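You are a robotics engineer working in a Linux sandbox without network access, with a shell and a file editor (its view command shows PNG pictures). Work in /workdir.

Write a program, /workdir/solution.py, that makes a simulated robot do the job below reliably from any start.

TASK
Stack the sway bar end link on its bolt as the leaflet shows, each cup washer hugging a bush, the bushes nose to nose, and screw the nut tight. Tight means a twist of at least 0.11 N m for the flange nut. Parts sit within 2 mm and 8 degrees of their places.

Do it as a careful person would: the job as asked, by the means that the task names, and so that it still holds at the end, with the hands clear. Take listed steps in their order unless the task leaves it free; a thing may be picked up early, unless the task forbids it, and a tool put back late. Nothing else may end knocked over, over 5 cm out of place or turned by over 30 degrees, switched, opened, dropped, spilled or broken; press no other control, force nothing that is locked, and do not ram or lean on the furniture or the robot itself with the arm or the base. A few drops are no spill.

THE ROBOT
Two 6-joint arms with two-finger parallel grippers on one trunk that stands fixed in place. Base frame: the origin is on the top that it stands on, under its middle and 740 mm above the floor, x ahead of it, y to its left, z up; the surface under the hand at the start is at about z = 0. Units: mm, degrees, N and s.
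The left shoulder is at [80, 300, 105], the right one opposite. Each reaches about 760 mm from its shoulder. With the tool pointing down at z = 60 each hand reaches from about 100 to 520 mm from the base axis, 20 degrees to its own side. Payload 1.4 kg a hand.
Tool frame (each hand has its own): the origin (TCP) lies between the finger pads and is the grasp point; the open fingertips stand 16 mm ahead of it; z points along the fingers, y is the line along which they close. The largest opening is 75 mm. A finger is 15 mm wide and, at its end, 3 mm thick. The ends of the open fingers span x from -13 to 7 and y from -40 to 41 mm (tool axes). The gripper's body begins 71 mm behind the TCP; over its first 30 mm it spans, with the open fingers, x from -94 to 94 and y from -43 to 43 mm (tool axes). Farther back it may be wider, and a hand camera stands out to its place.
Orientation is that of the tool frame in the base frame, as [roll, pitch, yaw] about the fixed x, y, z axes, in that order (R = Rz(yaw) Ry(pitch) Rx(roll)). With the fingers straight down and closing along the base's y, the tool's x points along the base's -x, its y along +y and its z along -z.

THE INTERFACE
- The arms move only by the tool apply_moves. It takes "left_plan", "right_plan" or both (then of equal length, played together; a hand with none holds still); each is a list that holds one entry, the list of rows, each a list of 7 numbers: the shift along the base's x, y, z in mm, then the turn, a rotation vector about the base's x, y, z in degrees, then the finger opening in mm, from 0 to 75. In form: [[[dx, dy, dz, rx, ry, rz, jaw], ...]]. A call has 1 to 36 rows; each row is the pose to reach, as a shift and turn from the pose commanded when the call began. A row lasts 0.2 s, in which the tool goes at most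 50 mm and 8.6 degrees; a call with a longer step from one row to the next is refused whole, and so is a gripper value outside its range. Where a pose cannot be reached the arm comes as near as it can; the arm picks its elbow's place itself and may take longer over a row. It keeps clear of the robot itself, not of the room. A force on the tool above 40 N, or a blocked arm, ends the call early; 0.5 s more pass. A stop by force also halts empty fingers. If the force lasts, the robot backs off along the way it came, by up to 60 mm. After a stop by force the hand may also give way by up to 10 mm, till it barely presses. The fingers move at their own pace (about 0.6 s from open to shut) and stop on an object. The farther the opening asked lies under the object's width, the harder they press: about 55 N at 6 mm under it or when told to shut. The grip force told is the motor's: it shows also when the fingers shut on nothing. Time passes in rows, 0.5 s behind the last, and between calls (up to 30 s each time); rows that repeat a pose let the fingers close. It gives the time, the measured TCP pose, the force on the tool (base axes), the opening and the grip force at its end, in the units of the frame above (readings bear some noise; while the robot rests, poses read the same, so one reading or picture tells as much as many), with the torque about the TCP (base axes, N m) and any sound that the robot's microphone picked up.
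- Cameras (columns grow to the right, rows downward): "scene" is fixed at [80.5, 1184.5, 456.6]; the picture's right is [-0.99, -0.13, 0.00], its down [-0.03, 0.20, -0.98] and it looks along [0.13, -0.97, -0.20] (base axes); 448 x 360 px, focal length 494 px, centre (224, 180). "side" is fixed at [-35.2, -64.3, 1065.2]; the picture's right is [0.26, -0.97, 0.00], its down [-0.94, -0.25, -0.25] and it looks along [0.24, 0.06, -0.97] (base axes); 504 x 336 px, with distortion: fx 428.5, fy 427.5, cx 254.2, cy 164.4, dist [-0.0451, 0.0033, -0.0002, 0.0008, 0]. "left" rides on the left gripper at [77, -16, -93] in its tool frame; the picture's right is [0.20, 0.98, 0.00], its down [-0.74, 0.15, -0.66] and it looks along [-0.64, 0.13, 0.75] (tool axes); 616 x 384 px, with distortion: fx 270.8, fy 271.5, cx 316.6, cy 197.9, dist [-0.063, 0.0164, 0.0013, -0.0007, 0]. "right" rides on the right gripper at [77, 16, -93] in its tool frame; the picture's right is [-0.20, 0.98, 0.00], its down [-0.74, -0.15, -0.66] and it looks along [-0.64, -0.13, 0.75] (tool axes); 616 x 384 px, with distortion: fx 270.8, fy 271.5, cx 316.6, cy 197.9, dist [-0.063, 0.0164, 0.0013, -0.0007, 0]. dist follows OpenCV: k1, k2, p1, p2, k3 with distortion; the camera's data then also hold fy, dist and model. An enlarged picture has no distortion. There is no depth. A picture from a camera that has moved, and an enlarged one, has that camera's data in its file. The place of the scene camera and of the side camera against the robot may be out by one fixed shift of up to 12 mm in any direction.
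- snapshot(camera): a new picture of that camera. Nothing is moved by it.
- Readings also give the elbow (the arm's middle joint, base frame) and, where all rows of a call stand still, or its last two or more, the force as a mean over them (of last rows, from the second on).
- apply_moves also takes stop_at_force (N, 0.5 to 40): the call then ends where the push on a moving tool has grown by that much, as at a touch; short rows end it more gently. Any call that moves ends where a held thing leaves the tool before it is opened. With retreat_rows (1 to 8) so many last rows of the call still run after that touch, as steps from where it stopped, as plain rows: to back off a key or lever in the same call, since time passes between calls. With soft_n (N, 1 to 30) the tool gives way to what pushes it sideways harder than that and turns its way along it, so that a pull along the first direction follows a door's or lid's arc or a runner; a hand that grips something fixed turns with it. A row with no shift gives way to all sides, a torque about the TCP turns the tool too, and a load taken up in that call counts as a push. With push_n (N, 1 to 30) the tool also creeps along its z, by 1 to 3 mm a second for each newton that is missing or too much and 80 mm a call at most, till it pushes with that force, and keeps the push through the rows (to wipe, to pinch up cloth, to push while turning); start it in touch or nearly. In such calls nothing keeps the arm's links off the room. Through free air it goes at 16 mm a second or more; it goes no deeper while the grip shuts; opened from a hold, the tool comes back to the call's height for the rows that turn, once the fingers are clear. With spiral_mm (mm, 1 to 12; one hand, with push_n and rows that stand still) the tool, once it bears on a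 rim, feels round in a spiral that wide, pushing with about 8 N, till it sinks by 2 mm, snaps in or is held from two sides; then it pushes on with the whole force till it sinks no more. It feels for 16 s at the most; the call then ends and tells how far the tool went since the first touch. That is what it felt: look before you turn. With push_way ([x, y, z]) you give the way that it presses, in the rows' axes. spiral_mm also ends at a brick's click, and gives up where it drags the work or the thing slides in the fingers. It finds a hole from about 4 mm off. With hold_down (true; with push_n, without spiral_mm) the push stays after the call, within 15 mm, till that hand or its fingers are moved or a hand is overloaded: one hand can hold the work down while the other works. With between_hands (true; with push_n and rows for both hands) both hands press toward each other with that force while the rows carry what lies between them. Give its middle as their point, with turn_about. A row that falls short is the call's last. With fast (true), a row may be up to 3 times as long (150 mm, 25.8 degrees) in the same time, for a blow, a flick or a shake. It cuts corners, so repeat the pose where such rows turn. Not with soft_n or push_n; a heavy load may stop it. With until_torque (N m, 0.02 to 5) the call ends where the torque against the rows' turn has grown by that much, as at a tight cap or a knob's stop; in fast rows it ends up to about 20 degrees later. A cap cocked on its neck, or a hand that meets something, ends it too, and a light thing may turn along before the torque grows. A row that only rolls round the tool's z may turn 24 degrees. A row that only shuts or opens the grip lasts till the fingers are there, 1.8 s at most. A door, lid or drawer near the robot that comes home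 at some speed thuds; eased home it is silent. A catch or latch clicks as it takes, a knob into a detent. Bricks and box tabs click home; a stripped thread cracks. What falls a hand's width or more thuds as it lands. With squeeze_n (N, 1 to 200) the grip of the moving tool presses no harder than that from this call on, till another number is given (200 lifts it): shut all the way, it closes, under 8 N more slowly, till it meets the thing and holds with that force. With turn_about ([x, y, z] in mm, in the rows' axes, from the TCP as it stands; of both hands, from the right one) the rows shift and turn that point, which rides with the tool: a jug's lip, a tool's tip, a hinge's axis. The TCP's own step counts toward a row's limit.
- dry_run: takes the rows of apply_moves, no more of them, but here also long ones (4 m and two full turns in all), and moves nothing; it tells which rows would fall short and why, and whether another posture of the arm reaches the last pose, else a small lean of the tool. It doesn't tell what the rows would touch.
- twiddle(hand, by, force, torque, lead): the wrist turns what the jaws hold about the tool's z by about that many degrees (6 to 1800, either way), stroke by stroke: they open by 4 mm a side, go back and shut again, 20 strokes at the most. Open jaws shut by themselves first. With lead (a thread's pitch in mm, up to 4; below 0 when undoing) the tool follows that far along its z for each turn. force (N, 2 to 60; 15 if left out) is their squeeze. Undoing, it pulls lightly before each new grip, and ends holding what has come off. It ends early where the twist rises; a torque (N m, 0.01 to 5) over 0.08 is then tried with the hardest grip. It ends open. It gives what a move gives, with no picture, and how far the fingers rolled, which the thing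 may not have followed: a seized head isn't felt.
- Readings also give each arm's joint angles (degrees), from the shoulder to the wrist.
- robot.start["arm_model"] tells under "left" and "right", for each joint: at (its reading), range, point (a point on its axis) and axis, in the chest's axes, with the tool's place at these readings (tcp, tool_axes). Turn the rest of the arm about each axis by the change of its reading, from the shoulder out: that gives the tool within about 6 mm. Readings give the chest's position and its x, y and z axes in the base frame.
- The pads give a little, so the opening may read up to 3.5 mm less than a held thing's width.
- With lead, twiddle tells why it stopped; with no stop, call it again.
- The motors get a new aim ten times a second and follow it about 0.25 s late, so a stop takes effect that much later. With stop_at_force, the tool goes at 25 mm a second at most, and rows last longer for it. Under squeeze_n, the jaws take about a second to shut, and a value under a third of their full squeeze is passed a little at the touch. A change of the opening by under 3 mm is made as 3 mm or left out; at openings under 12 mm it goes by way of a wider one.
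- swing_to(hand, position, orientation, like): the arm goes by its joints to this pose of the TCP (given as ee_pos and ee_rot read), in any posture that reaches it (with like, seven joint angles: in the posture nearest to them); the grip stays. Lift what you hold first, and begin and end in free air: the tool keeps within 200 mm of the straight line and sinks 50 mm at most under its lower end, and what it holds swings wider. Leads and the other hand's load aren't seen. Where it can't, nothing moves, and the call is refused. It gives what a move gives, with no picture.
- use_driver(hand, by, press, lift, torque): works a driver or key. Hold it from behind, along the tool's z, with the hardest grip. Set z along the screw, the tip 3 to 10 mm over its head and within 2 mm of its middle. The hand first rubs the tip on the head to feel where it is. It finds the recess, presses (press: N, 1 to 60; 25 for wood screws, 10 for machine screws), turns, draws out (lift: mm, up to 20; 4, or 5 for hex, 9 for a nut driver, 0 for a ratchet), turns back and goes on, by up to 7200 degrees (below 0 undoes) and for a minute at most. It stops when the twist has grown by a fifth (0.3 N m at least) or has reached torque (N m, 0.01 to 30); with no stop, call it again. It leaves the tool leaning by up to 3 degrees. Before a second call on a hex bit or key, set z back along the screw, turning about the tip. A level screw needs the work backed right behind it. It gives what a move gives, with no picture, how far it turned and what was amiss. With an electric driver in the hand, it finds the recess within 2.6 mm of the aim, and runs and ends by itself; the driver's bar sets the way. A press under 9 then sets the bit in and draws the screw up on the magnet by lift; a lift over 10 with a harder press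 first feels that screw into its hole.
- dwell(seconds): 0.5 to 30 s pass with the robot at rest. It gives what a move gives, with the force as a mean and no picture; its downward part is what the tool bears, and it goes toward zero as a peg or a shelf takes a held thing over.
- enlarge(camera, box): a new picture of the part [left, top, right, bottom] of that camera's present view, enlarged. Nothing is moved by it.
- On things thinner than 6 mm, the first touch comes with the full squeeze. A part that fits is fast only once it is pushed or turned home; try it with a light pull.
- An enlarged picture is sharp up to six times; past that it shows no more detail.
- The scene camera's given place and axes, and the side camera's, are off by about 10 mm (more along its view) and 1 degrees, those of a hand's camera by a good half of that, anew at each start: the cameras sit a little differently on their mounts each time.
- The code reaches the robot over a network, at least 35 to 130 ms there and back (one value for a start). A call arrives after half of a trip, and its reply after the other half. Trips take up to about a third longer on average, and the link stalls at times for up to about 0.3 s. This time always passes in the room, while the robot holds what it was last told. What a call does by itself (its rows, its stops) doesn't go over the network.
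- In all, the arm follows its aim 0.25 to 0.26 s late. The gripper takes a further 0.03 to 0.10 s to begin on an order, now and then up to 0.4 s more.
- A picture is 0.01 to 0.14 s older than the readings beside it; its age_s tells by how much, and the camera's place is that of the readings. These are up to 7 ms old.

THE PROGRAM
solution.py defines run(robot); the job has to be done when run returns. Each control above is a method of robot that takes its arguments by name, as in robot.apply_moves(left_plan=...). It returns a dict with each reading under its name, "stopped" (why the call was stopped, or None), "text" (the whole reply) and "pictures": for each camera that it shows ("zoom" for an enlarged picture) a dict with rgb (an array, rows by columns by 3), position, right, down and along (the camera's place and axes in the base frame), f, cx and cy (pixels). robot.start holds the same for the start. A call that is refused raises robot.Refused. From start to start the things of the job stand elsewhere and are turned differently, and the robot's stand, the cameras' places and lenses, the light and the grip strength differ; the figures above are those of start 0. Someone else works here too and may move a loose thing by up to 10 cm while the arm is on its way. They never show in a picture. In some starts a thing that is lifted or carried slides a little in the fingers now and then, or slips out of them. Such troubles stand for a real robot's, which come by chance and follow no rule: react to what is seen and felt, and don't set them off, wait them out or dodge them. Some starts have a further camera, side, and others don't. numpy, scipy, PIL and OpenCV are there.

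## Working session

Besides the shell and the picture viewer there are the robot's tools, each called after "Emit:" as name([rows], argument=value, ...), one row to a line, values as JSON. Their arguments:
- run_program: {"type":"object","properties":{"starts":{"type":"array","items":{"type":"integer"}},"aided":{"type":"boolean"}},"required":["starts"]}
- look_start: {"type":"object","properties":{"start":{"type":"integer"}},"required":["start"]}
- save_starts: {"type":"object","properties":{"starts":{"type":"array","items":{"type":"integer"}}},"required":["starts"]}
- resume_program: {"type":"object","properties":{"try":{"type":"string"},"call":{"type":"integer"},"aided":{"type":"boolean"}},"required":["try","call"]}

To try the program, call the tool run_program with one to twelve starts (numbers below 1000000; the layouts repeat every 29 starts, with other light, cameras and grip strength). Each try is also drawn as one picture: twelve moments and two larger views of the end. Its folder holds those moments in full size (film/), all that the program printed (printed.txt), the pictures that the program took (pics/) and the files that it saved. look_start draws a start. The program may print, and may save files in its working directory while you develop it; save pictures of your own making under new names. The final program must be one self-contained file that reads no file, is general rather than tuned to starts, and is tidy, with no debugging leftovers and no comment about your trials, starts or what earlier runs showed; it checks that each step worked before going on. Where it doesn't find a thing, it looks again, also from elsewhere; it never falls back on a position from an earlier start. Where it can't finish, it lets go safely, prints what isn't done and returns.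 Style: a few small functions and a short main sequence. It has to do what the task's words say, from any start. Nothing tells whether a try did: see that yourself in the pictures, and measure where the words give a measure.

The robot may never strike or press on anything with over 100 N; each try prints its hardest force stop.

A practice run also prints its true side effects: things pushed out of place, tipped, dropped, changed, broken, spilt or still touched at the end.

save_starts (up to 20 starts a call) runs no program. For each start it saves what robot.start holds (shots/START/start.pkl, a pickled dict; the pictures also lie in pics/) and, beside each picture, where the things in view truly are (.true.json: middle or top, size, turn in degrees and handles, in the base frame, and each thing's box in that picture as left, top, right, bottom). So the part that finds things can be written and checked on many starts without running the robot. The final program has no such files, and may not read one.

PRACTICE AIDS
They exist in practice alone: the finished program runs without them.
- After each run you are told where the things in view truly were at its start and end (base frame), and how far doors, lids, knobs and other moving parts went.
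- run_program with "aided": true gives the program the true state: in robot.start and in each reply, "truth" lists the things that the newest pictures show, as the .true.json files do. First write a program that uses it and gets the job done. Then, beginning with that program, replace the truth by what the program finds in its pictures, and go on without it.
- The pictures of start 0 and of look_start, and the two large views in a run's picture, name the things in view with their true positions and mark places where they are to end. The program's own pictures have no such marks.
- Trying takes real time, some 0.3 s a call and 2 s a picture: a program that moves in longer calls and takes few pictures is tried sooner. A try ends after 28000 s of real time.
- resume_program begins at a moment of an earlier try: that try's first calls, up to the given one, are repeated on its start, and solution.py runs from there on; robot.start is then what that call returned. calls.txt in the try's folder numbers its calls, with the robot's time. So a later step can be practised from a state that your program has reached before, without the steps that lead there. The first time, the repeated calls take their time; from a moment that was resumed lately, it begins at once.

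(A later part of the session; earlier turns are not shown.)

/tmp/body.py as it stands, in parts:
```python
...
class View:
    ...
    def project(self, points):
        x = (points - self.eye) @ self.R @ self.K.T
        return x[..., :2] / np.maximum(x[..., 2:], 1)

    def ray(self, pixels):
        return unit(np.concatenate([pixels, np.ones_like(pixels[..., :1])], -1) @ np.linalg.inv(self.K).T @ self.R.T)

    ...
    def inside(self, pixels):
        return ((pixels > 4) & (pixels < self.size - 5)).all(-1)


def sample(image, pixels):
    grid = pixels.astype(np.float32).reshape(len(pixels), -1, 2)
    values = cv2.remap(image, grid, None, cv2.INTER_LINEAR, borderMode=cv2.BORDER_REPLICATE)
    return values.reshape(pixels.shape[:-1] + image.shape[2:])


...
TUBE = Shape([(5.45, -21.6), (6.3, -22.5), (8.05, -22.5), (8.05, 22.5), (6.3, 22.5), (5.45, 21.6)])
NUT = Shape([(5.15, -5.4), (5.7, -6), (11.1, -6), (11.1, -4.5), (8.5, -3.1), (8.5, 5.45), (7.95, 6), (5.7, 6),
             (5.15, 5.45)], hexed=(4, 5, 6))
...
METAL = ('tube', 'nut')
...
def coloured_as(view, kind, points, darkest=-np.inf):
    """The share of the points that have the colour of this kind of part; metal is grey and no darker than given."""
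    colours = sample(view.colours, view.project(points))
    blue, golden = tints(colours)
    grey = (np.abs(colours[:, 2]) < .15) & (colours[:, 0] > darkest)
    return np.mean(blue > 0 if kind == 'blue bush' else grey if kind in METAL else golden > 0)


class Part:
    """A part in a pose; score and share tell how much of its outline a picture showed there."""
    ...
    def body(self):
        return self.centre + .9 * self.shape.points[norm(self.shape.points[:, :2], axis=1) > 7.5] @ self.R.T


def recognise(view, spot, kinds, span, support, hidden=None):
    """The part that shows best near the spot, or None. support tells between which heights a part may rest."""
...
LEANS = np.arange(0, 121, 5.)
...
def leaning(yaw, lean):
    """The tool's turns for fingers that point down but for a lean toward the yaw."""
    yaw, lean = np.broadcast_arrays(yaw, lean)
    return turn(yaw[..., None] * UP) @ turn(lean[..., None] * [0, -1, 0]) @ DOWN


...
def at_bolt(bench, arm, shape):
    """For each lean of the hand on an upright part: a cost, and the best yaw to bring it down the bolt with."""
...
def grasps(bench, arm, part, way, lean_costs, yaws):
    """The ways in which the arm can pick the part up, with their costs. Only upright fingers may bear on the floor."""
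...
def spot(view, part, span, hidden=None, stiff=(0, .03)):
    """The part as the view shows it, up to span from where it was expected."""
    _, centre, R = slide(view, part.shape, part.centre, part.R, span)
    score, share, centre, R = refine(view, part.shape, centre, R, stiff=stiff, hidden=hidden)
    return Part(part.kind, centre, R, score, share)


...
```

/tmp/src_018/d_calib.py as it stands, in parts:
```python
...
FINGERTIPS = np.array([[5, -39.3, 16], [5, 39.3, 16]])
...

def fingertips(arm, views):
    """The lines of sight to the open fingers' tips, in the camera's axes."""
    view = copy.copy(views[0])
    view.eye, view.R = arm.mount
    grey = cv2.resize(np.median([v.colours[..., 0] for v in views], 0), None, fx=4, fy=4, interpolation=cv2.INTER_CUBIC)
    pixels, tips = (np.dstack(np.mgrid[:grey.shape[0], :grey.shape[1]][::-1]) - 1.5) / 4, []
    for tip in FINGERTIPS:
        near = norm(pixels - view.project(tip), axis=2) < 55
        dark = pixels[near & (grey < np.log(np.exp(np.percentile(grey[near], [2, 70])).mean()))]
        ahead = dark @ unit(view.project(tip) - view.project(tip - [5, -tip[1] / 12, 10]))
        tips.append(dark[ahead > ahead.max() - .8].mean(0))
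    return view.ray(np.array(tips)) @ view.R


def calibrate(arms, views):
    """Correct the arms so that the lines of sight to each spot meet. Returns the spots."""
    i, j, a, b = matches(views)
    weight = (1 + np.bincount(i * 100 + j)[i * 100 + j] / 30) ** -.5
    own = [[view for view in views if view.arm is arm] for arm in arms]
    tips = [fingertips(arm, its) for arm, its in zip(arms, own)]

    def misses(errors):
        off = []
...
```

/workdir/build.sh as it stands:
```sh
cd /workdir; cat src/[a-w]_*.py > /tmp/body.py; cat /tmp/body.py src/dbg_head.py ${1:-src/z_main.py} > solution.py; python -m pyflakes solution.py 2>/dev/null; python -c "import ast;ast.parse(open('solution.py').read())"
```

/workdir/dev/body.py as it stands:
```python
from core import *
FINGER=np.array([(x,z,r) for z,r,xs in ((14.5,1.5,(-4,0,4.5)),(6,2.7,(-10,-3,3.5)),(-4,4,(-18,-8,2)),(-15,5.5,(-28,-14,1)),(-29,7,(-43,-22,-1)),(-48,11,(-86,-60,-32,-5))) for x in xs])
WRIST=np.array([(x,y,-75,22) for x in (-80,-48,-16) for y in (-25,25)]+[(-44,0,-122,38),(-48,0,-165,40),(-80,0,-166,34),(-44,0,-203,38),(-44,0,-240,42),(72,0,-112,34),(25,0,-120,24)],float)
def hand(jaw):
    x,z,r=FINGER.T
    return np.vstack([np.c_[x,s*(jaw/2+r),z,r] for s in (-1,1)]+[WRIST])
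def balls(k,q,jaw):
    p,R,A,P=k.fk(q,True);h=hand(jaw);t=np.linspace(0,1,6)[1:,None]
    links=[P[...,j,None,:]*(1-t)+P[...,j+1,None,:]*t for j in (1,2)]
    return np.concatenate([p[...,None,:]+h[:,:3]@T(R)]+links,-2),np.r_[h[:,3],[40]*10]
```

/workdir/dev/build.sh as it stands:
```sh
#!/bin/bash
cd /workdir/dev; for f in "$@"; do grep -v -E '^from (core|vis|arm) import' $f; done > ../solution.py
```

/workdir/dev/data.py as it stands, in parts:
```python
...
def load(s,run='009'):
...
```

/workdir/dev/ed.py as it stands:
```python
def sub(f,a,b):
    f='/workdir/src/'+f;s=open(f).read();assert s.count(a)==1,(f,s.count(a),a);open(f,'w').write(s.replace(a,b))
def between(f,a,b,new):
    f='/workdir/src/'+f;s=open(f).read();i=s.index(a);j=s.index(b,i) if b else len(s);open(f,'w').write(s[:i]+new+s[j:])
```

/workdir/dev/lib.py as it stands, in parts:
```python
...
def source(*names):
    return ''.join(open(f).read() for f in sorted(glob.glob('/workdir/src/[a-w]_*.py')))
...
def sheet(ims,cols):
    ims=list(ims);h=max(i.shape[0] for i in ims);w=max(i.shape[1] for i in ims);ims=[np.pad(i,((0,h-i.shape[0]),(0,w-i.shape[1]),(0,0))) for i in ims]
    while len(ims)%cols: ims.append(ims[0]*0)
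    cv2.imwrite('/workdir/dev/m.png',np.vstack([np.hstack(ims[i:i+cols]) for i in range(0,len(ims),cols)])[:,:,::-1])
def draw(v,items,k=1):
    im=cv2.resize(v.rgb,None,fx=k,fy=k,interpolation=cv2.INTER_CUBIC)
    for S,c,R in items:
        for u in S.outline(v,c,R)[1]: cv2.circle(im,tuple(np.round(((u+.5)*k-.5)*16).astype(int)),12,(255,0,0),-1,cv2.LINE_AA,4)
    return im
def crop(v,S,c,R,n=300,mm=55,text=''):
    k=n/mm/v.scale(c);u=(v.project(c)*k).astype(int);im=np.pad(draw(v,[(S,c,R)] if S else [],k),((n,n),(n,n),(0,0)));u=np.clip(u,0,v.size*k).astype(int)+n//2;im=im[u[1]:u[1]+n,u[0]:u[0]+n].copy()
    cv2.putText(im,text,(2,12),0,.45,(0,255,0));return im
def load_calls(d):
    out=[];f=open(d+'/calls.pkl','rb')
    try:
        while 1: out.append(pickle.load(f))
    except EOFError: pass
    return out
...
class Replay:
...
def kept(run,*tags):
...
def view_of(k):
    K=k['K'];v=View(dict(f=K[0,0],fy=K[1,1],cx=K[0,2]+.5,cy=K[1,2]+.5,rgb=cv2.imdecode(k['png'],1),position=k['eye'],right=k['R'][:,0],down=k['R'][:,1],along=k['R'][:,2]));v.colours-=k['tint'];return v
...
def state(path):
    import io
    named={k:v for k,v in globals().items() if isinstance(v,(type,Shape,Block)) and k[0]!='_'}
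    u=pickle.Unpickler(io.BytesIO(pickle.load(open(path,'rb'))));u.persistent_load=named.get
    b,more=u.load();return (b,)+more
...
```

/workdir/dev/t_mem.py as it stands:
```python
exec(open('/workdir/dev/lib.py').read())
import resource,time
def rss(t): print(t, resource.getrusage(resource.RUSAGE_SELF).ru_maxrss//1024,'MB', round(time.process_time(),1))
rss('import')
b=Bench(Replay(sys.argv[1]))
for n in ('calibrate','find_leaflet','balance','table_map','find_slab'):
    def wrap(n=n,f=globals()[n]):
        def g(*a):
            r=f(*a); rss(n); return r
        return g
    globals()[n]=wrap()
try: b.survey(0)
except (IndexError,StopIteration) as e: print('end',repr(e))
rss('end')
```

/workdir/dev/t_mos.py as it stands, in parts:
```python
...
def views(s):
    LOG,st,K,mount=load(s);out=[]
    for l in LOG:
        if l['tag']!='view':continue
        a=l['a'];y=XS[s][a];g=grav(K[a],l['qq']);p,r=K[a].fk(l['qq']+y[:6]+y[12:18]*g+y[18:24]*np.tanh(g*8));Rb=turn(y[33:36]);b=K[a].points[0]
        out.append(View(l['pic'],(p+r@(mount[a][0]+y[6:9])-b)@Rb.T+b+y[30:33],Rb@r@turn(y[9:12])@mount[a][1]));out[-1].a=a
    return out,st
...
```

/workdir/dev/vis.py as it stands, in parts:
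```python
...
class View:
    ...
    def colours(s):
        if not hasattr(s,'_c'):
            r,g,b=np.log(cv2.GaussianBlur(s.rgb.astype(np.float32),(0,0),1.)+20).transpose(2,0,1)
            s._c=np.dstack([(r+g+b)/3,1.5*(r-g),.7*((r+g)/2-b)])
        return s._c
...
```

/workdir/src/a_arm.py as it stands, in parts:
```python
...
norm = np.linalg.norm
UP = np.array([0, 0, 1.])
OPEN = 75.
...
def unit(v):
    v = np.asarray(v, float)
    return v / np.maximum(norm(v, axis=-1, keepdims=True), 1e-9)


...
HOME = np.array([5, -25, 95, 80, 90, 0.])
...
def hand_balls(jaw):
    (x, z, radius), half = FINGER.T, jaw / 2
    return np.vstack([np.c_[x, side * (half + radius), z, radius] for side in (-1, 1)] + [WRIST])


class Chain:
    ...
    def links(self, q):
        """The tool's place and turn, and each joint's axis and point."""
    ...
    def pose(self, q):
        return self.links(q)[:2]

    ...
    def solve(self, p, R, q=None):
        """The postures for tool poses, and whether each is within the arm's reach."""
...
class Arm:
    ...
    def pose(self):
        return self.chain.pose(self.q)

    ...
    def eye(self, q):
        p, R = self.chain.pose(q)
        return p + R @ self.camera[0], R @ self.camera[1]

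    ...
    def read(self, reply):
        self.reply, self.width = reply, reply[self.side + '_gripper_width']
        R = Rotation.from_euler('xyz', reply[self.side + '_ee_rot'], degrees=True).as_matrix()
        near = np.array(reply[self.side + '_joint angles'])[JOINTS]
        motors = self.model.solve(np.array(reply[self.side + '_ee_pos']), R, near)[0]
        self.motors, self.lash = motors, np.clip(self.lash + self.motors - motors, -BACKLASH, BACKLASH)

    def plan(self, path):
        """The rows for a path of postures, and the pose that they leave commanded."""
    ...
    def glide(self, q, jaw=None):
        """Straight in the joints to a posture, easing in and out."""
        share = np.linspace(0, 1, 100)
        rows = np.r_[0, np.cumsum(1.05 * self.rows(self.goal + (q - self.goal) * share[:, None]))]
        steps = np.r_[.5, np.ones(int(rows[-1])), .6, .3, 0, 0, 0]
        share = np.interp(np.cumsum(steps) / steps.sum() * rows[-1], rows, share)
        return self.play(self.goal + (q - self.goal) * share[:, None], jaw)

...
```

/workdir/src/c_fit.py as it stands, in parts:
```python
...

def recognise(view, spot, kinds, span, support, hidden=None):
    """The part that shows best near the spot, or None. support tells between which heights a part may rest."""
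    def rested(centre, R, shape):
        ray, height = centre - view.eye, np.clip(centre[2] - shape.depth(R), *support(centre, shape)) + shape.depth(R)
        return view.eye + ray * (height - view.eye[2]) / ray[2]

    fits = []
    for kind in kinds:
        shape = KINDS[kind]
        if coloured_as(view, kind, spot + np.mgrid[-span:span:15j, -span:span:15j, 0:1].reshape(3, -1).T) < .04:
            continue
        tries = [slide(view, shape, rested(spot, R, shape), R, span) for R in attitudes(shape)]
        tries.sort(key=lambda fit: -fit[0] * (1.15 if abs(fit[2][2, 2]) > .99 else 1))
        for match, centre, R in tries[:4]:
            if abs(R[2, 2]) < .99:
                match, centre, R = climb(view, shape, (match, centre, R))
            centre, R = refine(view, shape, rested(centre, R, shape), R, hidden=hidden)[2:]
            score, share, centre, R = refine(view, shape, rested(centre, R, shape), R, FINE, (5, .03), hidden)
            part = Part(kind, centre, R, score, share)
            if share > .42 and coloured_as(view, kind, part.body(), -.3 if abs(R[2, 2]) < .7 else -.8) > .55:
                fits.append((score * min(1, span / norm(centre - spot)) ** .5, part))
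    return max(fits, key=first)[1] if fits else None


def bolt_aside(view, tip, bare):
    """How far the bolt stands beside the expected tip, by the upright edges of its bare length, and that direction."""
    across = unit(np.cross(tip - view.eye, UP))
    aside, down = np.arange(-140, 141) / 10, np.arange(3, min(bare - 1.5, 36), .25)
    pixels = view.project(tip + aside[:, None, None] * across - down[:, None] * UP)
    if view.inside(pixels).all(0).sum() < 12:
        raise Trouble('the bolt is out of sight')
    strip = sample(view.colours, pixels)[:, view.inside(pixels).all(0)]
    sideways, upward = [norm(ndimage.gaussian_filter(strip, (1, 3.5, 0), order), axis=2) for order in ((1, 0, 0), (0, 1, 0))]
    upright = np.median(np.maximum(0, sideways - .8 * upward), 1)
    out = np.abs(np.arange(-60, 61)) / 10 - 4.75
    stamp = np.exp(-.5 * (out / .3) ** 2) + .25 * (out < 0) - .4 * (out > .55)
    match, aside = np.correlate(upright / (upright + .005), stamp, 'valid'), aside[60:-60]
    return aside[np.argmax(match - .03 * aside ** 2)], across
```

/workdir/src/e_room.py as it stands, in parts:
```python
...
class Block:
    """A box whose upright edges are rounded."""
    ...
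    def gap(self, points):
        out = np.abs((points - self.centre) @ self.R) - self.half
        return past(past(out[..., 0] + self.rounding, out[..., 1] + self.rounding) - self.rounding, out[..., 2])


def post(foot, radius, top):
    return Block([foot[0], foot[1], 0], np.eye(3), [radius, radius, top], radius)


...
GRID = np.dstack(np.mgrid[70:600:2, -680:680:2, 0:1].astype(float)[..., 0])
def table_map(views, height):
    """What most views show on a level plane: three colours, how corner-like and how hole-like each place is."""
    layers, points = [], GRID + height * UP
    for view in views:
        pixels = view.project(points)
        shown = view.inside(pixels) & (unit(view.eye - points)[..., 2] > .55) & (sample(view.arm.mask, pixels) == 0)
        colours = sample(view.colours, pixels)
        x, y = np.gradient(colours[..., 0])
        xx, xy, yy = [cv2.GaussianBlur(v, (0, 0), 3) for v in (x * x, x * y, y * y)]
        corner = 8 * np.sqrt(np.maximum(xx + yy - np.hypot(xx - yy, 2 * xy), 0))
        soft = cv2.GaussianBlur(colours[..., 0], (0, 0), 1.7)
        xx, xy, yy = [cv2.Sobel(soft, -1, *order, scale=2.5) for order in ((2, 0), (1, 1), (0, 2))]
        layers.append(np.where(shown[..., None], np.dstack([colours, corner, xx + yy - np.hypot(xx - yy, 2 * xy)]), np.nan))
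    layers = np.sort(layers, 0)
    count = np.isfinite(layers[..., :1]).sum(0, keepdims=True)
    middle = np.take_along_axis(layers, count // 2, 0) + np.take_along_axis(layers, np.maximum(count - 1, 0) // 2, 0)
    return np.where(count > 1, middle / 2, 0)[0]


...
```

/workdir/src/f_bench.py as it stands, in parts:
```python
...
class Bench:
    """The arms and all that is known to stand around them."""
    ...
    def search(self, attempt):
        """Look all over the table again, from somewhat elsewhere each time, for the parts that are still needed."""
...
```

```bash
cd /workdir; python - <<'E'
exec(open('dev/ed.py').read())
between('d_calib.py','def fingertips','def calibrate','''def fingertips(arm, views):
    """The lines of sight to the open fingers' tips, in the camera's axes."""
    view = copy.copy(views[0])
    view.eye, view.R = arm.mount
    grey, around, tips = np.median([v.colours[..., 0] for v in views], 0), np.dstack(np.mgrid[-55:55:.25, -55:55:.25]), []
    for tip in FINGERTIPS:
        pixels = view.project(tip) + around
        near, shade = (norm(around, axis=2) < 55) & view.inside(pixels), sample(grey, pixels)
        dark = pixels[near & (shade < np.log(np.exp(np.percentile(shade[near], [2, 70])).mean()))]
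        ahead = dark @ unit(view.project(tip) - view.project(tip - [5, -tip[1] / 12, 10]))
        tips.append(dark[ahead > ahead.max() - .8].mean(0))
    return view.ray(np.array(tips)) @ view.R


''')
sub('e_room.py','''    layers, points = [], GRID + height * UP
    for view in views:
''','''    layers, points = np.full((len(views),) + GRID.shape[:2] + (5,), np.nan, np.float16), GRID + height * UP
    for layer, view in zip(layers, views):
''')
sub('e_room.py','''        layers.append(np.where(shown[..., None], np.dstack([colours, corner, xx + yy - np.hypot(xx - yy, 2 * xy)]), np.nan))
    layers = np.sort(layers, 0)
''','''        layer[shown] = np.dstack([colours, corner, xx + yy - np.hypot(xx - yy, 2 * xy)])[shown]
    layers.sort(0)
''')
sub('e_room.py','''    return np.where(count > 1, middle / 2, 0)[0]''','''    return np.where(count > 1, middle / 2, 0)[0].astype(np.float32)''')
E
python dev/t_mem.py runs/025_start43 2>&1 | tail -30
```

```text
src:734: RuntimeWarning: invalid value encountered in add
import 93 MB 0.3
calibrated 3936 0.18 [ 0.15 -0.01  0.09 -0.11  0.04 -0.09  0.07 -0.02  0.04 -0.18  0.01 -0.13] 
 [[-0.23  1.04 -0.89  1.96 -1.41 -1.04  0.   -0.37 -0.08 -0.35 -1.08 -0.14 -2.25 -1.6  -4.82  0.11  0.12 -0.42  2.3   2.7  -2.34  0.1  -0.27  0.01]
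 [-0.16  1.01  0.92 -0.95 -0.9  -1.72  0.   -0.22  0.05 -0.42 -1.05 -0.06  5.14 -1.31 -3.47  0.2  -0.03  0.43 -2.29 -2.7   2.34 -0.01 -0.93 -0.  ]]
calibrate 260 MB 6.7
find_leaflet 260 MB 6.7
table_map 260 MB 7.4
balance 260 MB 7.4
table_map 260 MB 8.1
balance 260 MB 8.1
table_map 281 MB 9.1
table_map 284 MB 10.0
table_map 289 MB 11.1
table_map 294 MB 12.1
find_slab 294 MB 12.8
find_slab 294 MB 13.6
find_slab 294 MB 14.4
map [302. 164. 188.] [array([302., 164.,   0.]), array([190., -56.,   0.]), array([222., 434.,   0.])] 6 43
look [248. -88.  20.] right 0.72
end IndexError('list index out of range')
end 294 MB 14.6
```

```bash
cd /workdir; grep -n -E "map|find|TROUBLE|checkpoint" runs/025_start41/log.txt | cut -c1-150 | head -60; grep -n -E "^\[[0-9]+ [0-9]+\] look" runs/025_start41/log.txt | sed -n 1,40p | cut -c1-100
```

```text
4:[62 14] map [300. 168. 188.] [array([300., 168.,   0.]), array([218., -26.,   0.]), array([192., 388.,   0.])] 8 43
7:[65 15] find yellow bush [217.05 -93.74  19.36] [-0.01 -0.01 -1.  ] 0.85
10:[68 16] find washer [162.3  448.11  29.33] [ 0.01 -0.04  1.  ] 0.75
13:[71 17] find washer [217.74 387.28  29.29] [ 0.   -0.01  1.  ] 0.85
16:[74 18] find washer [161.49 386.5   28.56] [-0.01  0.02 -1.  ] 0.82
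19:[77 18] find blue bush [369.72 191.09   8.31] [ 0.02 -0.01  1.  ] 0.81
22:[80 19] find yellow bush [ 410.95 -141.19    7.02] [ 0.01 -0.    1.  ] 0.8
25:[83 19] find washer [220.54 445.81  27.2 ] [-0.01  0.01 -1.  ] 0.8
28:[86 20] find blue bush [165.72 -70.56  19.77] [-0.01 -0.01 -1.  ] 0.89
31:[89 21] find None
34:[92 23] find None
37:[95 24] find nut [390.   437.6    5.55] [ 0.   -0.01  1.  ] 0.73
40:[98 25] find None
43:[101 26] find None
46:[104 26] find None
48:[105 27] find None
51:[108 28] find None
54:[111 29] find None
57:[114 29] find None
60:[117 30] find None
63:[120 31] find None
66:[123 32] find None
69:[126 32] find None
72:[130 33] find None
75:[133 33] find None
77:[134 33] find None
80:[137 34] find None
82:[138 35] find None
85:[141 35] find None
86:[141 35] checkpoint 0 141
112:[174 39] checkpoint 1 174
118:[183 40] TROUBLE the blue bush is not where it was
119:[183 40] checkpoint trouble183 183
149:[271 46] map [300.42 171.67 188.  ] [array([300., 168.,   0.]), array([218., -26.,   0.]), array([194., 386.,   0.])] 8 40
152:[274 46] find yellow bush [217.64 -92.8   19.32] [-0.01 -0.01 -1.  ] 0.85
155:[277 47] find washer [161.97 448.11  29.33] [ 0.01 -0.05  1.  ] 0.68
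158:[280 48] find yellow bush [ 411.35 -140.15    7.01] [ 0.01 -0.    1.  ] 0.8
161:[283 48] find blue bush [422.63 107.68   7.88] [0.01 0.   1.  ] 0.82
163:[284 49] find washer [217.3  445.96  28.05] [-0.01  0.01 -1.  ] 0.82
166:[287 49] find washer [160.9  385.8   28.76] [-0.01  0.02 -1.  ] 0.82
169:[290 49] find blue bush [167.04 -68.58  19.94] [ 0.01 -0.   -1.  ] 0.88
172:[293 51] find None
175:[296 52] find None
178:[299 53] find nut [389.7  437.34   4.81] [ 0.   -0.01  1.  ] 0.73
181:[302 54] find None
184:[306 54] find None
187:[309 55] find None
189:[310 55] find None
192:[313 56] find None
195:[316 56] find None
198:[319 57] find None
201:[322 58] find None
204:[325 58] find None
207:[328 59] find None
210:[331 59] find None
213:[334 60] find None
216:[337 61] find None
219:[340 61] find None
222:[343 62] find None
224:[344 62] find None
5:[62 15] look [218. -92.  20.] right 0.71
8:[65 15] look [162. 450.  20.] left 0.73
11:[68 16] look [220. 390.  20.] left 0.56
14:[71 17] look [164. 388.  20.] left 0.63
17:[74 18] look [368. 188.  20.] left 0.66
20:[77 18] look [ 406. -138.   20.] right 0.64
23:[80 19] look [222. 446.  20.] left 0.59
26:[83 20] look [166. -68.  20.] right 0.66
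29:[86 20] look [178.  10.  35.] right 0.59
32:[89 22] look [278. 136.   8.] left 0.67
35:[92 23] look [390. 438.   8.] left 0.72
38:[95 25] look [164.   8.  18.] right 0.6
41:[98 25] look [322. 136.   8.] right 0.78
44:[101 26] look [268. 176.   8.] left 0.69
47:[104 27] look [276. 224.   8.] left 0.17
49:[105 27] look [314. 220.   8.] left 0.55
52:[108 28] look [ 228. -124.    8.] right 0.81
55:[111 29] look [230. 370.  18.] left 0.61
58:[114 30] look [250. 302.   8.] left 0.56
61:[117 30] look [298. 192.  18.] left 0.58
64:[120 31] look [152. 470.   8.] left 2.31
67:[123 32] look [192. -14.   8.] right 0.65
70:[126 32] look [268. 116.   8.] right 0.78
73:[130 33] look [244. -40.   8.] right 0.61
76:[133 33] look [176. 368.  18.] left 0.43
78:[134 34] look [330. 202.  18.] left 0.8
81:[137 34] look [244.  24.  18.] right 0.02
83:[138 35] look [226. 468.   8.] left 1.08
108:[171 39] look [300.42 171.67  47.  ] right 0.71
150:[271 46] look [218. -92.  20.] right 0.7
153:[274 47] look [162. 450.  20.] left 0.71
156:[277 47] look [ 406. -138.   20.] right 0.64
159:[280 48] look [416. 106.  20.] right 0.87
162:[283 48] look [220. 446.  20.] left 0.06
164:[284 49] look [168. 386.  20.] left 0.62
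167:[287 49] look [166. -68.  20.] right 0.66
170:[290 50] look [178.  10.  35.] right 0.6
173:[293 51] look [278. 136.   8.] right 0.64
176:[296 52] look [390. 438.   8.] left 0.74
179:[299 53] look [324. 136.   8.] right 0.6
```

```bash
cd /workdir; cat > dev/t.py <<'E'
exec(open('/workdir/dev/lib.py').read())
ks=[k for k in kept('025_start41','find') if norm(k['spot'][:2]-[180,9])<10]
b,=state('runs/025_start41/state_0.pkl')
ims=[]
for k in ks:
    v=view_of(k); ims.append(cv2.resize(v.rgb,None,fx=.7,fy=.7))
    R=np.eye(3)
    for z in (34.5,):
        s=spot(v,Part('tube',np.array([183,8,z]),R),20,stiff=(5,.1))
        print(k['call'],k['spot'],s.centre,s.R[:,2],s.share,s.score,coloured_as(v,'tube',s.body(),-.8),np.percentile(sample(v.colours,v.project(s.body())),[10,50,90],axis=0).T.ravel())
        ims.append(cv2.resize(draw(v,[(TUBE,s.centre,s.R)]),None,fx=.7,fy=.7))
sheet(ims[:8],4)
E
python dev/t.py
```

```text
89 [178.  10.  35.] [178.43   7.02  33.68] [-0.    0.01  1.  ] 0.6446230531718807 70.38530291485257 0.439453125 [-0.26 -0.19 -0.13 -0.03  0.19  0.25 -0.03  0.17  0.25]
293 [178.  10.  35.] [180.59   8.02  36.  ] [ 0.01 -0.01  1.  ] 0.5134026640537515 41.73871420066342 0.3483072916666667 [-0.44 -0.31 -0.22 -0.01  0.2   0.23 -0.01  0.19  0.23]
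502 [176.  10.  35.] [177.98   7.86  33.56] [0.01 0.01 1.  ] 0.6303542620048107 64.28944163065665 0.4817708333333333 [-0.48 -0.34 -0.25 -0.04  0.14  0.23 -0.03  0.12  0.24]
711 [178.  10.  35.] [179.55   7.4   35.41] [ 0.01 -0.    1.  ] 0.5050091200613673 40.407347179591824 0.3684895833333333 [-0.4  -0.26 -0.2  -0.02  0.2   0.23 -0.02  0.2   0.24]
1037 [172.  10.  18.] [180.19   6.66  34.08] [-0.   -0.01  1.  ] 0.547395362621765 46.9709074860152 0.4440104166666667 [-0.35 -0.26 -0.2  -0.02  0.17  0.23 -0.02  0.16  0.24]
1196 [178.  10.  18.] [177.92   7.77  33.66] [0.   0.01 1.  ] 0.6511025253390247 73.80338732981919 0.4609375 [-0.28 -0.22 -0.18 -0.04  0.18  0.25 -0.03  0.15  0.25]
```

View /workdir/dev/m.png

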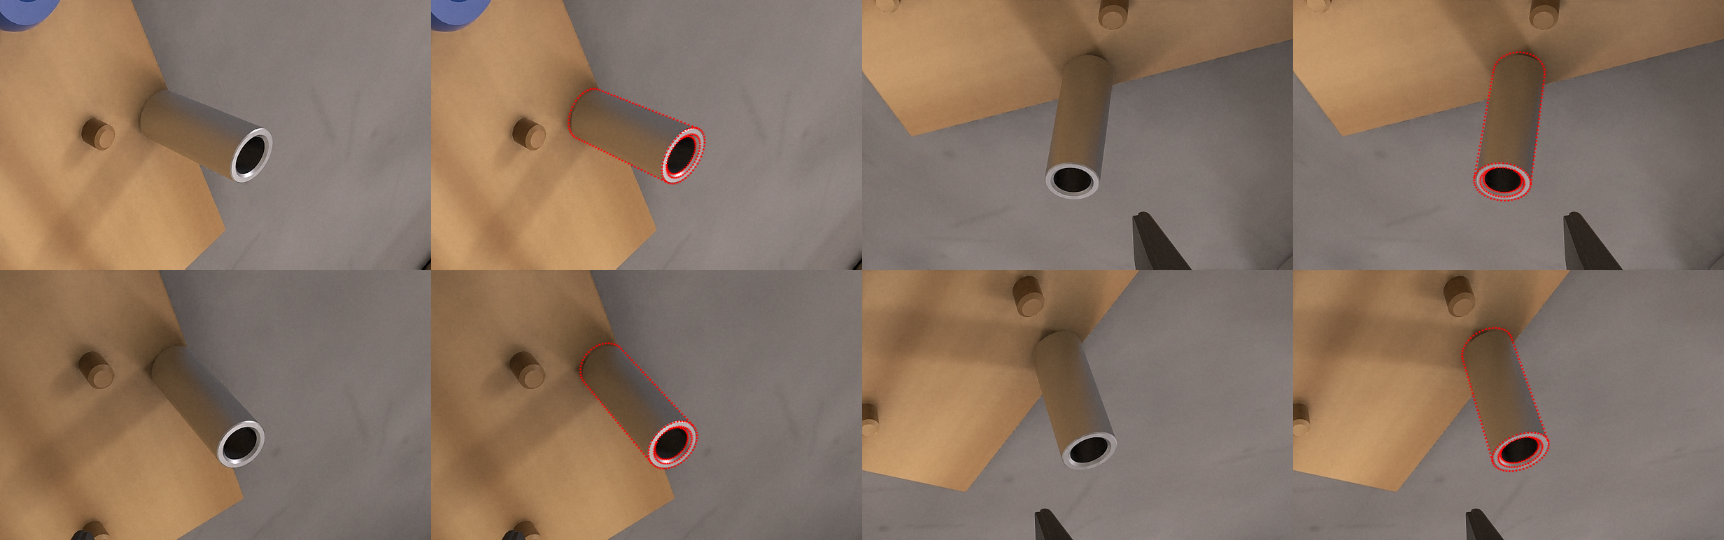

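```bash
cd /workdir; cat > dev/t.py <<'E'
exec(open('/workdir/dev/lib.py').read())
src=source(); a=src.index('def recognise'); b=src.index('def bolt_aside')
exec(src[a:b].replace("> .55:","> .15:").replace("< .04","< .01").replace("fits.append((score","part.col=coloured_as(view, kind, part.body(), -.3 if abs(R[2, 2]) < .7 else -.8);fits.append((score"))
half=int(sys.argv[1]); out=[]
for d in sorted(glob.glob('runs/02[0-5]_start*'))[half::2]:
    if not os.path.exists(d+'/state_0.pkl'): continue
    try: b,=state(d+'/state_0.pkl')
    except Exception as e: print(d,e); continue
    for k in [k for k in kept(os.path.basename(d),'find') if k['spot'][2]!=20][:30]:
        v=view_of(k); p=recognise(v,k['spot'],METAL,26,b.support)
        if p:
            was=k['part'] and k['part'][0]
            print(k['run'],k['call'],was,p.kind,p.centre,p.R[2,2].round(2),round(p.share,2),round(p.col,2),flush=True)
            if not was or p.col<.7: out.append(crop(v,p.shape,p.centre,p.R,200,70,f"{k['s']}:{k['call']} {p.share:.2f} c{p.col:.2f} {was}"))
pickle.dump(out,open(f'/tmp/o{half}.pkl','wb'))
E
(python dev/t.py 0 > /tmp/l0.txt 2>&1 &  python dev/t.py 1 > /tmp/l1.txt 2>&1; wait); cat /tmp/l0.txt /tmp/l1.txt | awk '$3=="None" || $NF<0.7' | head -70; python -c "
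exec(open('/workdir/dev/lib.py').read())
sheet((pickle.load(open('/tmp/o0.pkl','rb'))+pickle.load(open('/tmp/o1.pkl','rb')))[:48],8)"
```

```text
020_start30 953 None tube [300.88 402.48  23.6 ] -0.1 0.44 0.82
020_start34 954 None tube [291.36 354.88  18.12] 0.36 0.65 1.0
020_start61 835 None tube [174.46 586.19  12.28] -0.06 0.44 0.91
025_start41 89 None tube [178.26   9.28  31.68] -1.0 0.8 0.43
025_start41 98 None tube [178.32   9.86  31.55] 1.0 0.78 0.47
025_start41 293 None tube [177.94  11.01  32.01] 1.0 0.82 0.33
020_start35 812 None tube [267.51  -6.04  17.47] 0.21 0.43 0.15
020_start35 813 None tube [336.09   8.8   18.58] -0.02 0.47 1.0
020_start38 838 None tube [191.41 663.89  11.19] -0.01 0.45 0.48
025_start65 724 None tube [296.31 -80.8   15.72] 0.01 0.54 0.38
025_start65 750 None tube [331.06 -67.56  15.12] -0.09 0.53 0.42
025_start65 1006 None tube [295.15   7.84  15.08] 0.09 0.43 0.22
```

```bash
cd /workdir; grep -n -E "TROUBLE|checkpoint|nut" runs/025_start65/log.txt | cut -c1-150 | tail -24; cat > dev/t2.py <<'E'
exec(open('/workdir/dev/lib.py').read())
b,=state('runs/025_start65/state_9.pkl')
print([(p.kind,p.centre,p.R[:,2],p.share) for p in b.parts]); print(b.tip,[s.centre for s in b.slabs])
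for arm in b.arms:
    costs,yaws=at_bolt(b,arm,NUT); print(arm.side,costs)
    for part in b.parts:
        for lc in (costs,np.abs(LEANS-25)/20):
            g=sorted(grasps(b,arm,part,1,lc,yaws),key=first); print(len(g),[round(x[0],1) for x in g[:5]])
            for c,x in g[:6]: print(arm.chain.solve(*x.pose())[0], x.pose()[1][:,2])
calls=load_calls('runs/025_start65')
for i in range(495,520): 
    if calls[i][0]=='dry_run': print(i,calls[i][2]['text'][:400])
E
python dev/t2.py
```

```text
101:[177 31] checkpoint 3 177
124:[205 35] checkpoint 4 205
147:[235 37] checkpoint 5 235
169:[265 40] checkpoint 6 265
178:[279 41] TROUBLE the yellow bush slipped in the fingers
179:[279 41] checkpoint trouble279 279
220:[375 48] find nut [171.28 246.25   5.17] [-0.02  0.03  1.  ] 0.61
256:[424 56] checkpoint 7 424
278:[454 59] checkpoint 8 454
301:[489 62] checkpoint 9 489
326:[517 67] TROUBLE no nut lies where a hand can take it
327:[517 67] checkpoint trouble517 517
359:[604 73] find nut [169.67 245.83   4.69] [0.01 0.04 1.  ] 0.61
385:[634 78] TROUBLE no nut lies where a hand can take it
386:[634 78] checkpoint trouble634 634
418:[721 85] find nut [171.61 246.21   4.78] [-0.03  0.01  1.  ] 0.57
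499:[805 105] TROUBLE no nut lies where a hand can take it
500:[805 105] checkpoint trouble805 805
530:[887 111] find nut [170.49 245.65   4.13] [ 0.01 -0.01  1.  ] 0.7
557:[919 118] TROUBLE no nut lies where a hand can take it
558:[919 118] checkpoint trouble919 919
587:[997 125] find nut [170.62 244.67   4.1 ] [-0.01  0.05  1.  ] 0.58
666:[1082 146] TROUBLE no nut lies where a hand can take it
667:[1082 146] checkpoint trouble1082 1082
[('nut', array([171.28, 246.25,   5.17]), array([-0.02,  0.03,  1.  ]), np.float64(0.6094390506640414))]
[311.32 -32.16 188.  ] [array([312., -34.,   0.]), array([ 396., -276.,    0.]), array([334., 194.,   0.])]
left [ inf  inf  inf  inf  inf  inf  inf 0.95 1.   1.25 1.5  1.75 2.   2.25 2.5  2.75 3.04 3.59 4.27 4.9  5.42 6.35  inf  inf  inf]
4 [np.float64(2.4), np.float64(2.7), np.float64(3.1), np.float64(3.4)]
[ -6.82 -30.86 153.27  65.79  56.02 -94.35] [ 0.05 -0.6  -0.8 ]
[ -7.25 -30.84 152.98  66.38  56.03 -94.89] [ 0.05 -0.6  -0.8 ]
[ -6.82 -30.86 153.27  65.79  56.02 -94.35] [ 0.05 -0.6  -0.8 ]
[ -7.25 -30.84 152.98  66.38  56.03 -94.89] [ 0.05 -0.6  -0.8 ]
92 [np.float64(1.2), np.float64(1.3), np.float64(1.4), np.float64(1.5), np.float64(1.5)]
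[  7.58 -34.55 152.49  62.13  66.58 -77.78] [ 0.05 -0.45 -0.89]
[ 14.64 -34.19 151.7   60.96  72.24 -70.71] [ 0.04 -0.37 -0.93]
[ 30.74 -36.27 152.44  59.28 109.52  62.91] [ 0.3   0.16 -0.94]
[  7.26 -34.64 152.2   62.66  66.55 -78.13] [ 0.05 -0.45 -0.89]
[ 21.26 -32.58 150.68  60.24  77.76 -64.41] [ 0.04 -0.29 -0.96]
[ 23.91 -17.12 143.19  58.57  91.44  -2.7 ] [ 0.02 -0.03 -1.  ]
right [ inf  inf  inf  inf  inf 0.92 0.5  0.75 1.   1.25 1.5  1.75 2.   2.25 2.52 3.07 3.79 4.61 5.38 6.09 6.98  inf  inf  inf  inf]
26 [np.float64(1.3), np.float64(1.3), np.float64(1.3), np.float64(1.4), np.float64(1.6)]
[ 80.06  51.66  54.93  43.42  84.46 -16.09] [-0.01  0.47 -0.88]
[ 79.61  46.04  66.79  32.32  83.11 -15.87] [-0.02  0.55 -0.84]
[ 79.15  41.73  76.52  22.02  81.75 -15.52] [-0.02  0.62 -0.79]
[ 78.68  38.38  84.93  12.06  80.38 -15.03] [-0.03  0.68 -0.73]
[ 80.04  51.41  55.08  43.52  84.46 -16.11] [-0.01  0.47 -0.88]
[ 79.59  45.77  66.97  32.41  83.1  -15.89] [-0.02  0.55 -0.84]
26 [np.float64(1.0), np.float64(1.0), np.float64(1.1), np.float64(1.2), np.float64(1.3)]
[ 80.06  51.66  54.93  43.42  84.46 -16.09] [-0.01  0.47 -0.88]
[ 79.61  46.04  66.79  32.32  83.11 -15.87] [-0.02  0.55 -0.84]
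[ 79.15  41.73  76.52  22.02  81.75 -15.52] [-0.02  0.62 -0.79]
[ 78.68  38.38  84.93  12.06  80.38 -15.03] [-0.03  0.68 -0.73]
[ 80.04  51.41  55.08  43.52  84.46 -16.11] [-0.01  0.47 -0.88]
[ 79.59  45.77  66.97  32.41  83.1  -15.89] [-0.02  0.55 -0.84]
495 every row is in reach
497 right hand would fall short: row 19, 20, 21 (row 19: the arm would meet the other arm; short by 79.0 mm and 4.0 degrees; no clear posture reaches the last pose from here)
498 right hand would fall short: row 21 (row 21: the arm would meet the robot's body; short by 6.0 mm and 0.0 degrees; no clear posture reaches the last pose from here; it does with the tool turned by [-2.0, 9.0, 12.0] degrees about the base axes)
499 every row is in reach
501 left hand would fall short: row 19, 20, 21 (row 19: the arm would meet the robot's body; short by 21.0 mm and 7.0 degrees; no clear posture reaches the last pose from here; it does with the tool turned by [-3.0, 24.0, -17.0] degrees about the base axes)
502 right hand would fall short: row 18, 19, 20, 21 (row 18: the arm would meet the other arm; short by 12.0 mm and 1.0 degrees; no clear posture reaches the last pose from here)
503 every row is in reach
505 right hand would fall short: row 19, 20, 21 (row 19: the arm would meet the other arm; short by 17.0 mm and 2.0 degrees; no clear posture reaches the last pose from here; it does with the tool turned by [18.0, 20.0, 12.0] degrees about the base axes)
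506 right hand would fall short: row 21 (row 21: the arm would meet the other arm; short by 31.0 mm and 0.0 degrees; no clear posture reaches the last pose from here; it does with the tool turned by [18.0, 19.0, 14.0] degrees about the base axes)
507 right hand would fall short: row 21 (row 21: the arm would meet the other arm; short by 21.0 mm and 0.0 degrees; no clear posture reaches the last pose from here; it does with the tool turned by [9.0, 9.0, 8.0] degrees about the base axes)
508 left hand would fall short: row 19, 20, 21 (row 19: the arm would meet the robot's body; short by 16.0 mm and 5.0 degrees; no clear posture reaches the last pose from here; it does with the tool turned by [-3.0, 27.0, -12.0] degrees about the base axes)
509 right hand would fall short: row 21 (row 21: the arm would meet the robot's body; short by 12.0 mm and 0.0 degrees; no clear posture reaches the last pose from here; it does with the tool turned by [-2.0, 10.0, 11.0] degrees about the base axes)
510 left hand would fall short: row 19, 20, 21 (row 19: the arm would meet the robot's body; short by 4.0 mm and 1.0 degrees; no clear posture reaches the last pose from here; it does with the tool turned by [3.0, 14.0, 5.0] degrees about the base axes)
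511 left hand would fall short: row 19, 20, 21 (row 19: the arm would meet the robot's body; short by 5.0 mm and 2.0 degrees; no clear posture reaches the last pose from here; it does with the tool turned by [-2.0, 29.0, -6.0] degrees about the base axes)
512 left hand would fall short: row 20, 21 (row 20: the arm would meet the robot's body; short by 18.0 mm and 4.0 degrees; no clear posture reaches the last pose from here; it does with the tool turned by [-9.0, 28.0, 2.0] degrees about the base axes)
513 right hand would fall short: row 18, 19, 20, 21 (row 18: the arm would meet the other arm; short by 13.0 mm and 1.0 degrees; no clear posture reaches the last pose from here)
514 left hand would fall short: row 20, 21 (row 20: the arm would meet the robot's body; short by 13.0 mm and 2.0 degrees; no clear posture reaches the last pose from here; it does with the tool turned by [-8.0, 12.0, 1.0] degrees about the base axes)
515 right hand would fall short: row 21 (row 21: the arm would meet the robot's body; short by 8.0 mm and 0.0 degrees; no clear posture reaches the last pose from here; it does with the tool turned by [-2.0, 9.0, 12.0] degrees about the base axes)
516 left hand would fall short: row 20, 21 (row 20: the arm would meet the robot's body; short by 12.0 mm and 5.0 degrees; no clear posture reaches the last pose from here; it does with the tool turned by [-1.0, 15.0, 0.0] degrees about the base axes)
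519 every row is in reach
```

```bash
cd /workdir; cat > src/x_exp.py <<'E'
def run(robot):
    bench = Bench(robot)
    for arm in bench.arms:
        arm.glide(np.r_[arm.goal[0], -15, 90, 82, arm.goal[4:]], OPEN)
        arm.glide(HOME)
    left, right = bench.arms
    rng = np.random.default_rng(int(abs(robot.start['left_ft_force'][0]) * 1000))
    out = []
    for arm, other in ((left, HOME), (right, np.array([70, -25, 95, 80, 90, 0.]))):
        arm.other.glide(other)
        n = 0
        while n < 350:
            p = np.array([rng.uniform(100, 230), rng.uniform(0, 480), rng.choice([8, 25, 45])])
            R = leaning(rng.uniform(0, 360), rng.uniform(0, 55))
            if norm(p[:2] - [80, 300]) < 80: continue
            q, ok = arm.chain.solve(p, R)
            if not ok: continue
            before, ok = arm.chain.solve(p - 40 * R[:, 2] + 20 * UP, R, q)
            if not ok: continue
            balls, radii = arm.balls(q, 40)
            if min((b.gap(balls) - radii).min() for b in bench.fixed[1:]) > 70 and q[2] < 140: continue
            if min((b.gap(balls) - radii).min() for b in bench.fixed[1:]) < -15: continue
            arm.jaw = 40.
            text = robot.dry_run(**arm.plan(np.vstack([np.linspace(arm.goal, before, 14), [q]]))[0])['text']
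            out.append((arm.side, q, arm.other.q, text)); n += 1
    _pk.dump(out, open('dry.pkl', 'wb'))
E
sh build.sh src/x_exp.py
```

```text
(no output)
```

Emit:
run_program(starts=[65,0])

```text
start 65: the program ran to its end; ended at 52 s after 706 calls; force stops 0; side effects: none; picture: runs/026_start65/film.png
truly, at the start (base frame, mm): cup washer middle [297.0, 260.0, 27.0], turned -90.0 degrees; blue link bush middle [329.0, -418.0, 10.0], turned -93.0 degrees; blue link bush middle [371.0, -334.0, 22.0], turned -84.0 degrees; cup washer middle [297.0, 200.0, 24.0], turned -90.0 degrees; spacer tube middle [336.0, 48.0, 8.0], turned 1.0 degrees; cup washer middle [353.0, 200.0, 27.0], turned -90.0 degrees; yellow link bush middle [470.0, -278.0, 10.0], turned 160.0 degrees; yellow link bush middle [427.0, -328.0, 22.0], turned -84.0 degrees; cup washer middle [353.0, 260.0, 24.0], turned -90.0 degrees; flange nut middle [162.0, 247.0, 6.0], turned 34.0 degrees; bush board middle [392.0, -271.0, 11.0], turned -84.0 degrees; washer board middle [325.0, 200.0, 15.0], turned -90.0 degrees; end link leaflet middle [520.0, 64.0, 133.0], turned -84.0 degrees
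truly, at the end (base frame, mm): cup washer middle [297.0, 260.0, 27.0], turned -90.0 degrees; blue link bush middle [329.0, -418.0, 10.0], turned -93.0 degrees; blue link bush middle [371.0, -334.0, 22.0], turned -84.0 degrees; cup washer middle [297.0, 200.0, 24.0], turned -90.0 degrees; spacer tube middle [336.0, 48.0, 8.0], turned 1.0 degrees; cup washer middle [353.0, 200.0, 27.0], turned -90.0 degrees; yellow link bush middle [470.0, -278.0, 10.0], turned 160.0 degrees; yellow link bush middle [427.0, -328.0, 22.0], turned -84.0 degrees; cup washer middle [353.0, 260.0, 24.0], turned -90.0 degrees; flange nut middle [162.0, 247.0, 6.0], turned 34.0 degrees; bush board middle [392.0, -271.0, 11.0], turned -84.0 degrees; washer board middle [325.0, 200.0, 15.0], turned -90.0 degrees; end link leaflet middle [520.0, 64.0, 133.0], turned -84.0 degrees

start 0: the program ran to its end; ended at 68 s after 706 calls; force stops 0; side effects: none; picture: runs/026_start0/film.png
truly, at the start (base frame, mm): cup washer middle [306.0, 252.0, 27.0], turned -94.0 degrees; blue link bush middle [384.0, -118.0, 10.0], turned -152.0 degrees; blue link bush middle [224.0, -257.0, 22.0], turned -100.0 degrees; cup washer middle [302.0, 192.0, 24.0], turned -94.0 degrees; spacer tube middle [238.0, -70.0, 23.0], turned -84.0 degrees; cup washer middle [358.0, 188.0, 27.0], turned -94.0 degrees; yellow link bush middle [284.0, 48.0, 14.0], turned 17.0 degrees; yellow link bush middle [280.0, -267.0, 22.0], turned -100.0 degrees; cup washer middle [362.0, 248.0, 24.0], turned -94.0 degrees; flange nut middle [241.0, 60.0, 6.0], turned -175.0 degrees; washer board middle [330.0, 190.0, 15.0], turned -94.0 degrees; bush board middle [263.0, -203.0, 11.0], turned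 -100.0 degrees; end link leaflet middle [580.0, -142.0, 133.0], turned -88.0 degrees
truly, at the end (base frame, mm): cup washer middle [306.0, 252.0, 27.0], turned -94.0 degrees; blue link bush middle [384.0, -118.0, 10.0], turned -152.0 degrees; blue link bush middle [224.0, -257.0, 22.0], turned -100.0 degrees; cup washer middle [302.0, 192.0, 24.0], turned -94.0 degrees; spacer tube middle [238.0, -70.0, 23.0], turned -84.0 degrees; cup washer middle [358.0, 188.0, 27.0], turned -94.0 degrees; yellow link bush middle [284.0, 48.0, 14.0], turned 17.0 degrees; yellow link bush middle [280.0, -267.0, 22.0], turned -100.0 degrees; cup washer middle [362.0, 248.0, 24.0], turned -94.0 degrees; flange nut middle [241.0, 60.0, 6.0], turned -175.0 degrees; bush board middle [263.0, -203.0, 11.0], turned -100.0 degrees; washer board middle [330.0, 190.0, 15.0], turned -94.0 degrees; end link leaflet middle [580.0, -142.0, 133.0], turned -88.0 degrees
```

```bash
cd /workdir; cat > dev/t.py <<'E'
exec(open('/workdir/dev/lib.py').read())
import re
D=[]
for s in (65,0):
    b=Bench(Replay(f'runs/026_start{s}')); 
    for side,q,o,t in pickle.load(open(f'runs/026_start{s}/dry.pkl','rb')):
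        arm=b.arms[side=='right']
        bad='15 (' in t or t.count('15 (')>0
        why=re.search(r'\(row (\d+): ([^;]*);',t)
        balls,radii=arm.balls(q,40)
        D.append((side,q,o,bad,why and (int(why[1]),why[2]),balls,radii,arm.chain.links(q)))
print(b.arms[0].chain.points)
from collections import Counter
print(Counter((d[0],d[3],d[4] and d[4][1]) for d in D))
pickle.dump(D,open('/tmp/D.pkl','wb'))
n=len(hand_balls(40))
for side in ('left','right'):
  for name,blk in (('base',post([80,300],45,70)),('base150',post([80,300],45,150)),('trunk',post([0,0],35,1000)),('bar',Block([40,0,0],np.eye(3),[40,300,40]))):
    g=np.array([(blk.gap(d[5])-d[6])[:n+3].min() for d in D if d[0]==side]); bad=np.array([d[3] for d in D if d[0]==side])
    print(side,name,[(lo,int((bad&(g>=lo)&(g<lo+10)).sum()),int((~bad&(g>=lo)&(g<lo+10)).sum())) for lo in range(-30,80,10)])
E
python dev/t.py
```

```text
Traceback (most recent call last):
  File "/workdir/dev/t.py", line 5, in <module>
    b=Bench(Replay(f'runs/026_start{s}'));
            ~~~~~~^^^^^^^^^^^^^^^^^^^^^^
  File "<string>", line 33, in __init__
FileNotFoundError: [Errno 2] No such file or directory: 'runs/026_start65/start.pkl'
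```

```bash
cd /workdir; sed -i "s#Replay(f'runs/026_start{s}')#Replay('runs/025_start65')#" dev/t.py; python dev/t.py
```

```text
[[ 60.   300.2   63.9 ]
 [ 79.57 300.   105.01]
 [189.66 299.1  344.97]
 [441.06 297.1  365.31]
 [480.24 296.8  291.11]
 [440.51 296.8  256.  ]]
Counter({('left', False, None): 490, ('right', True, 'the arm would meet the other arm'): 490, ('left', True, "the arm would meet the robot's body"): 210, ('right', False, None): 188, ('right', False, 'the arm would meet the other arm'): 13, ('right', True, "the arm would meet the robot's body"): 9})
left base [(-30, 5, 0), (-20, 12, 3), (-10, 36, 3), (0, 40, 8), (10, 49, 13), (20, 36, 19), (30, 17, 31), (40, 5, 57), (50, 4, 50), (60, 1, 34), (70, 0, 40)]
left base150 [(-30, 24, 6), (-20, 35, 4), (-10, 27, 10), (0, 34, 25), (10, 25, 16), (20, 10, 32), (30, 6, 35), (40, 3, 44), (50, 2, 40), (60, 2, 26), (70, 1, 35)]
left trunk [(-30, 0, 0), (-20, 2, 1), (-10, 0, 4), (0, 2, 8), (10, 0, 11), (20, 1, 20), (30, 0, 17), (40, 1, 21), (50, 1, 31), (60, 2, 32), (70, 4, 14)]
left bar [(-30, 2, 9), (-20, 10, 10), (-10, 15, 26), (0, 15, 26), (10, 9, 34), (20, 18, 34), (30, 24, 31), (40, 27, 46), (50, 21, 32), (60, 30, 39), (70, 22, 29)]
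right base [(-30, 0, 0), (-20, 4, 0), (-10, 3, 0), (0, 15, 0), (10, 21, 0), (20, 33, 0), (30, 26, 1), (40, 29, 2), (50, 32, 1), (60, 31, 3), (70, 33, 3)]
right base150 [(-30, 5, 0), (-20, 11, 0), (-10, 17, 0), (0, 24, 0), (10, 28, 0), (20, 23, 3), (30, 31, 0), (40, 24, 1), (50, 31, 4), (60, 41, 2), (70, 26, 6)]
right trunk [(-30, 0, 0), (-20, 15, 0), (-10, 20, 3), (0, 33, 3), (10, 17, 4), (20, 31, 11), (30, 23, 11), (40, 29, 14), (50, 27, 13), (60, 49, 18), (70, 35, 16)]
right bar [(-30, 23, 0), (-20, 26, 3), (-10, 43, 13), (0, 51, 14), (10, 64, 14), (20, 60, 17), (30, 54, 17), (40, 62, 22), (50, 31, 17), (60, 20, 22), (70, 18, 15)]
```

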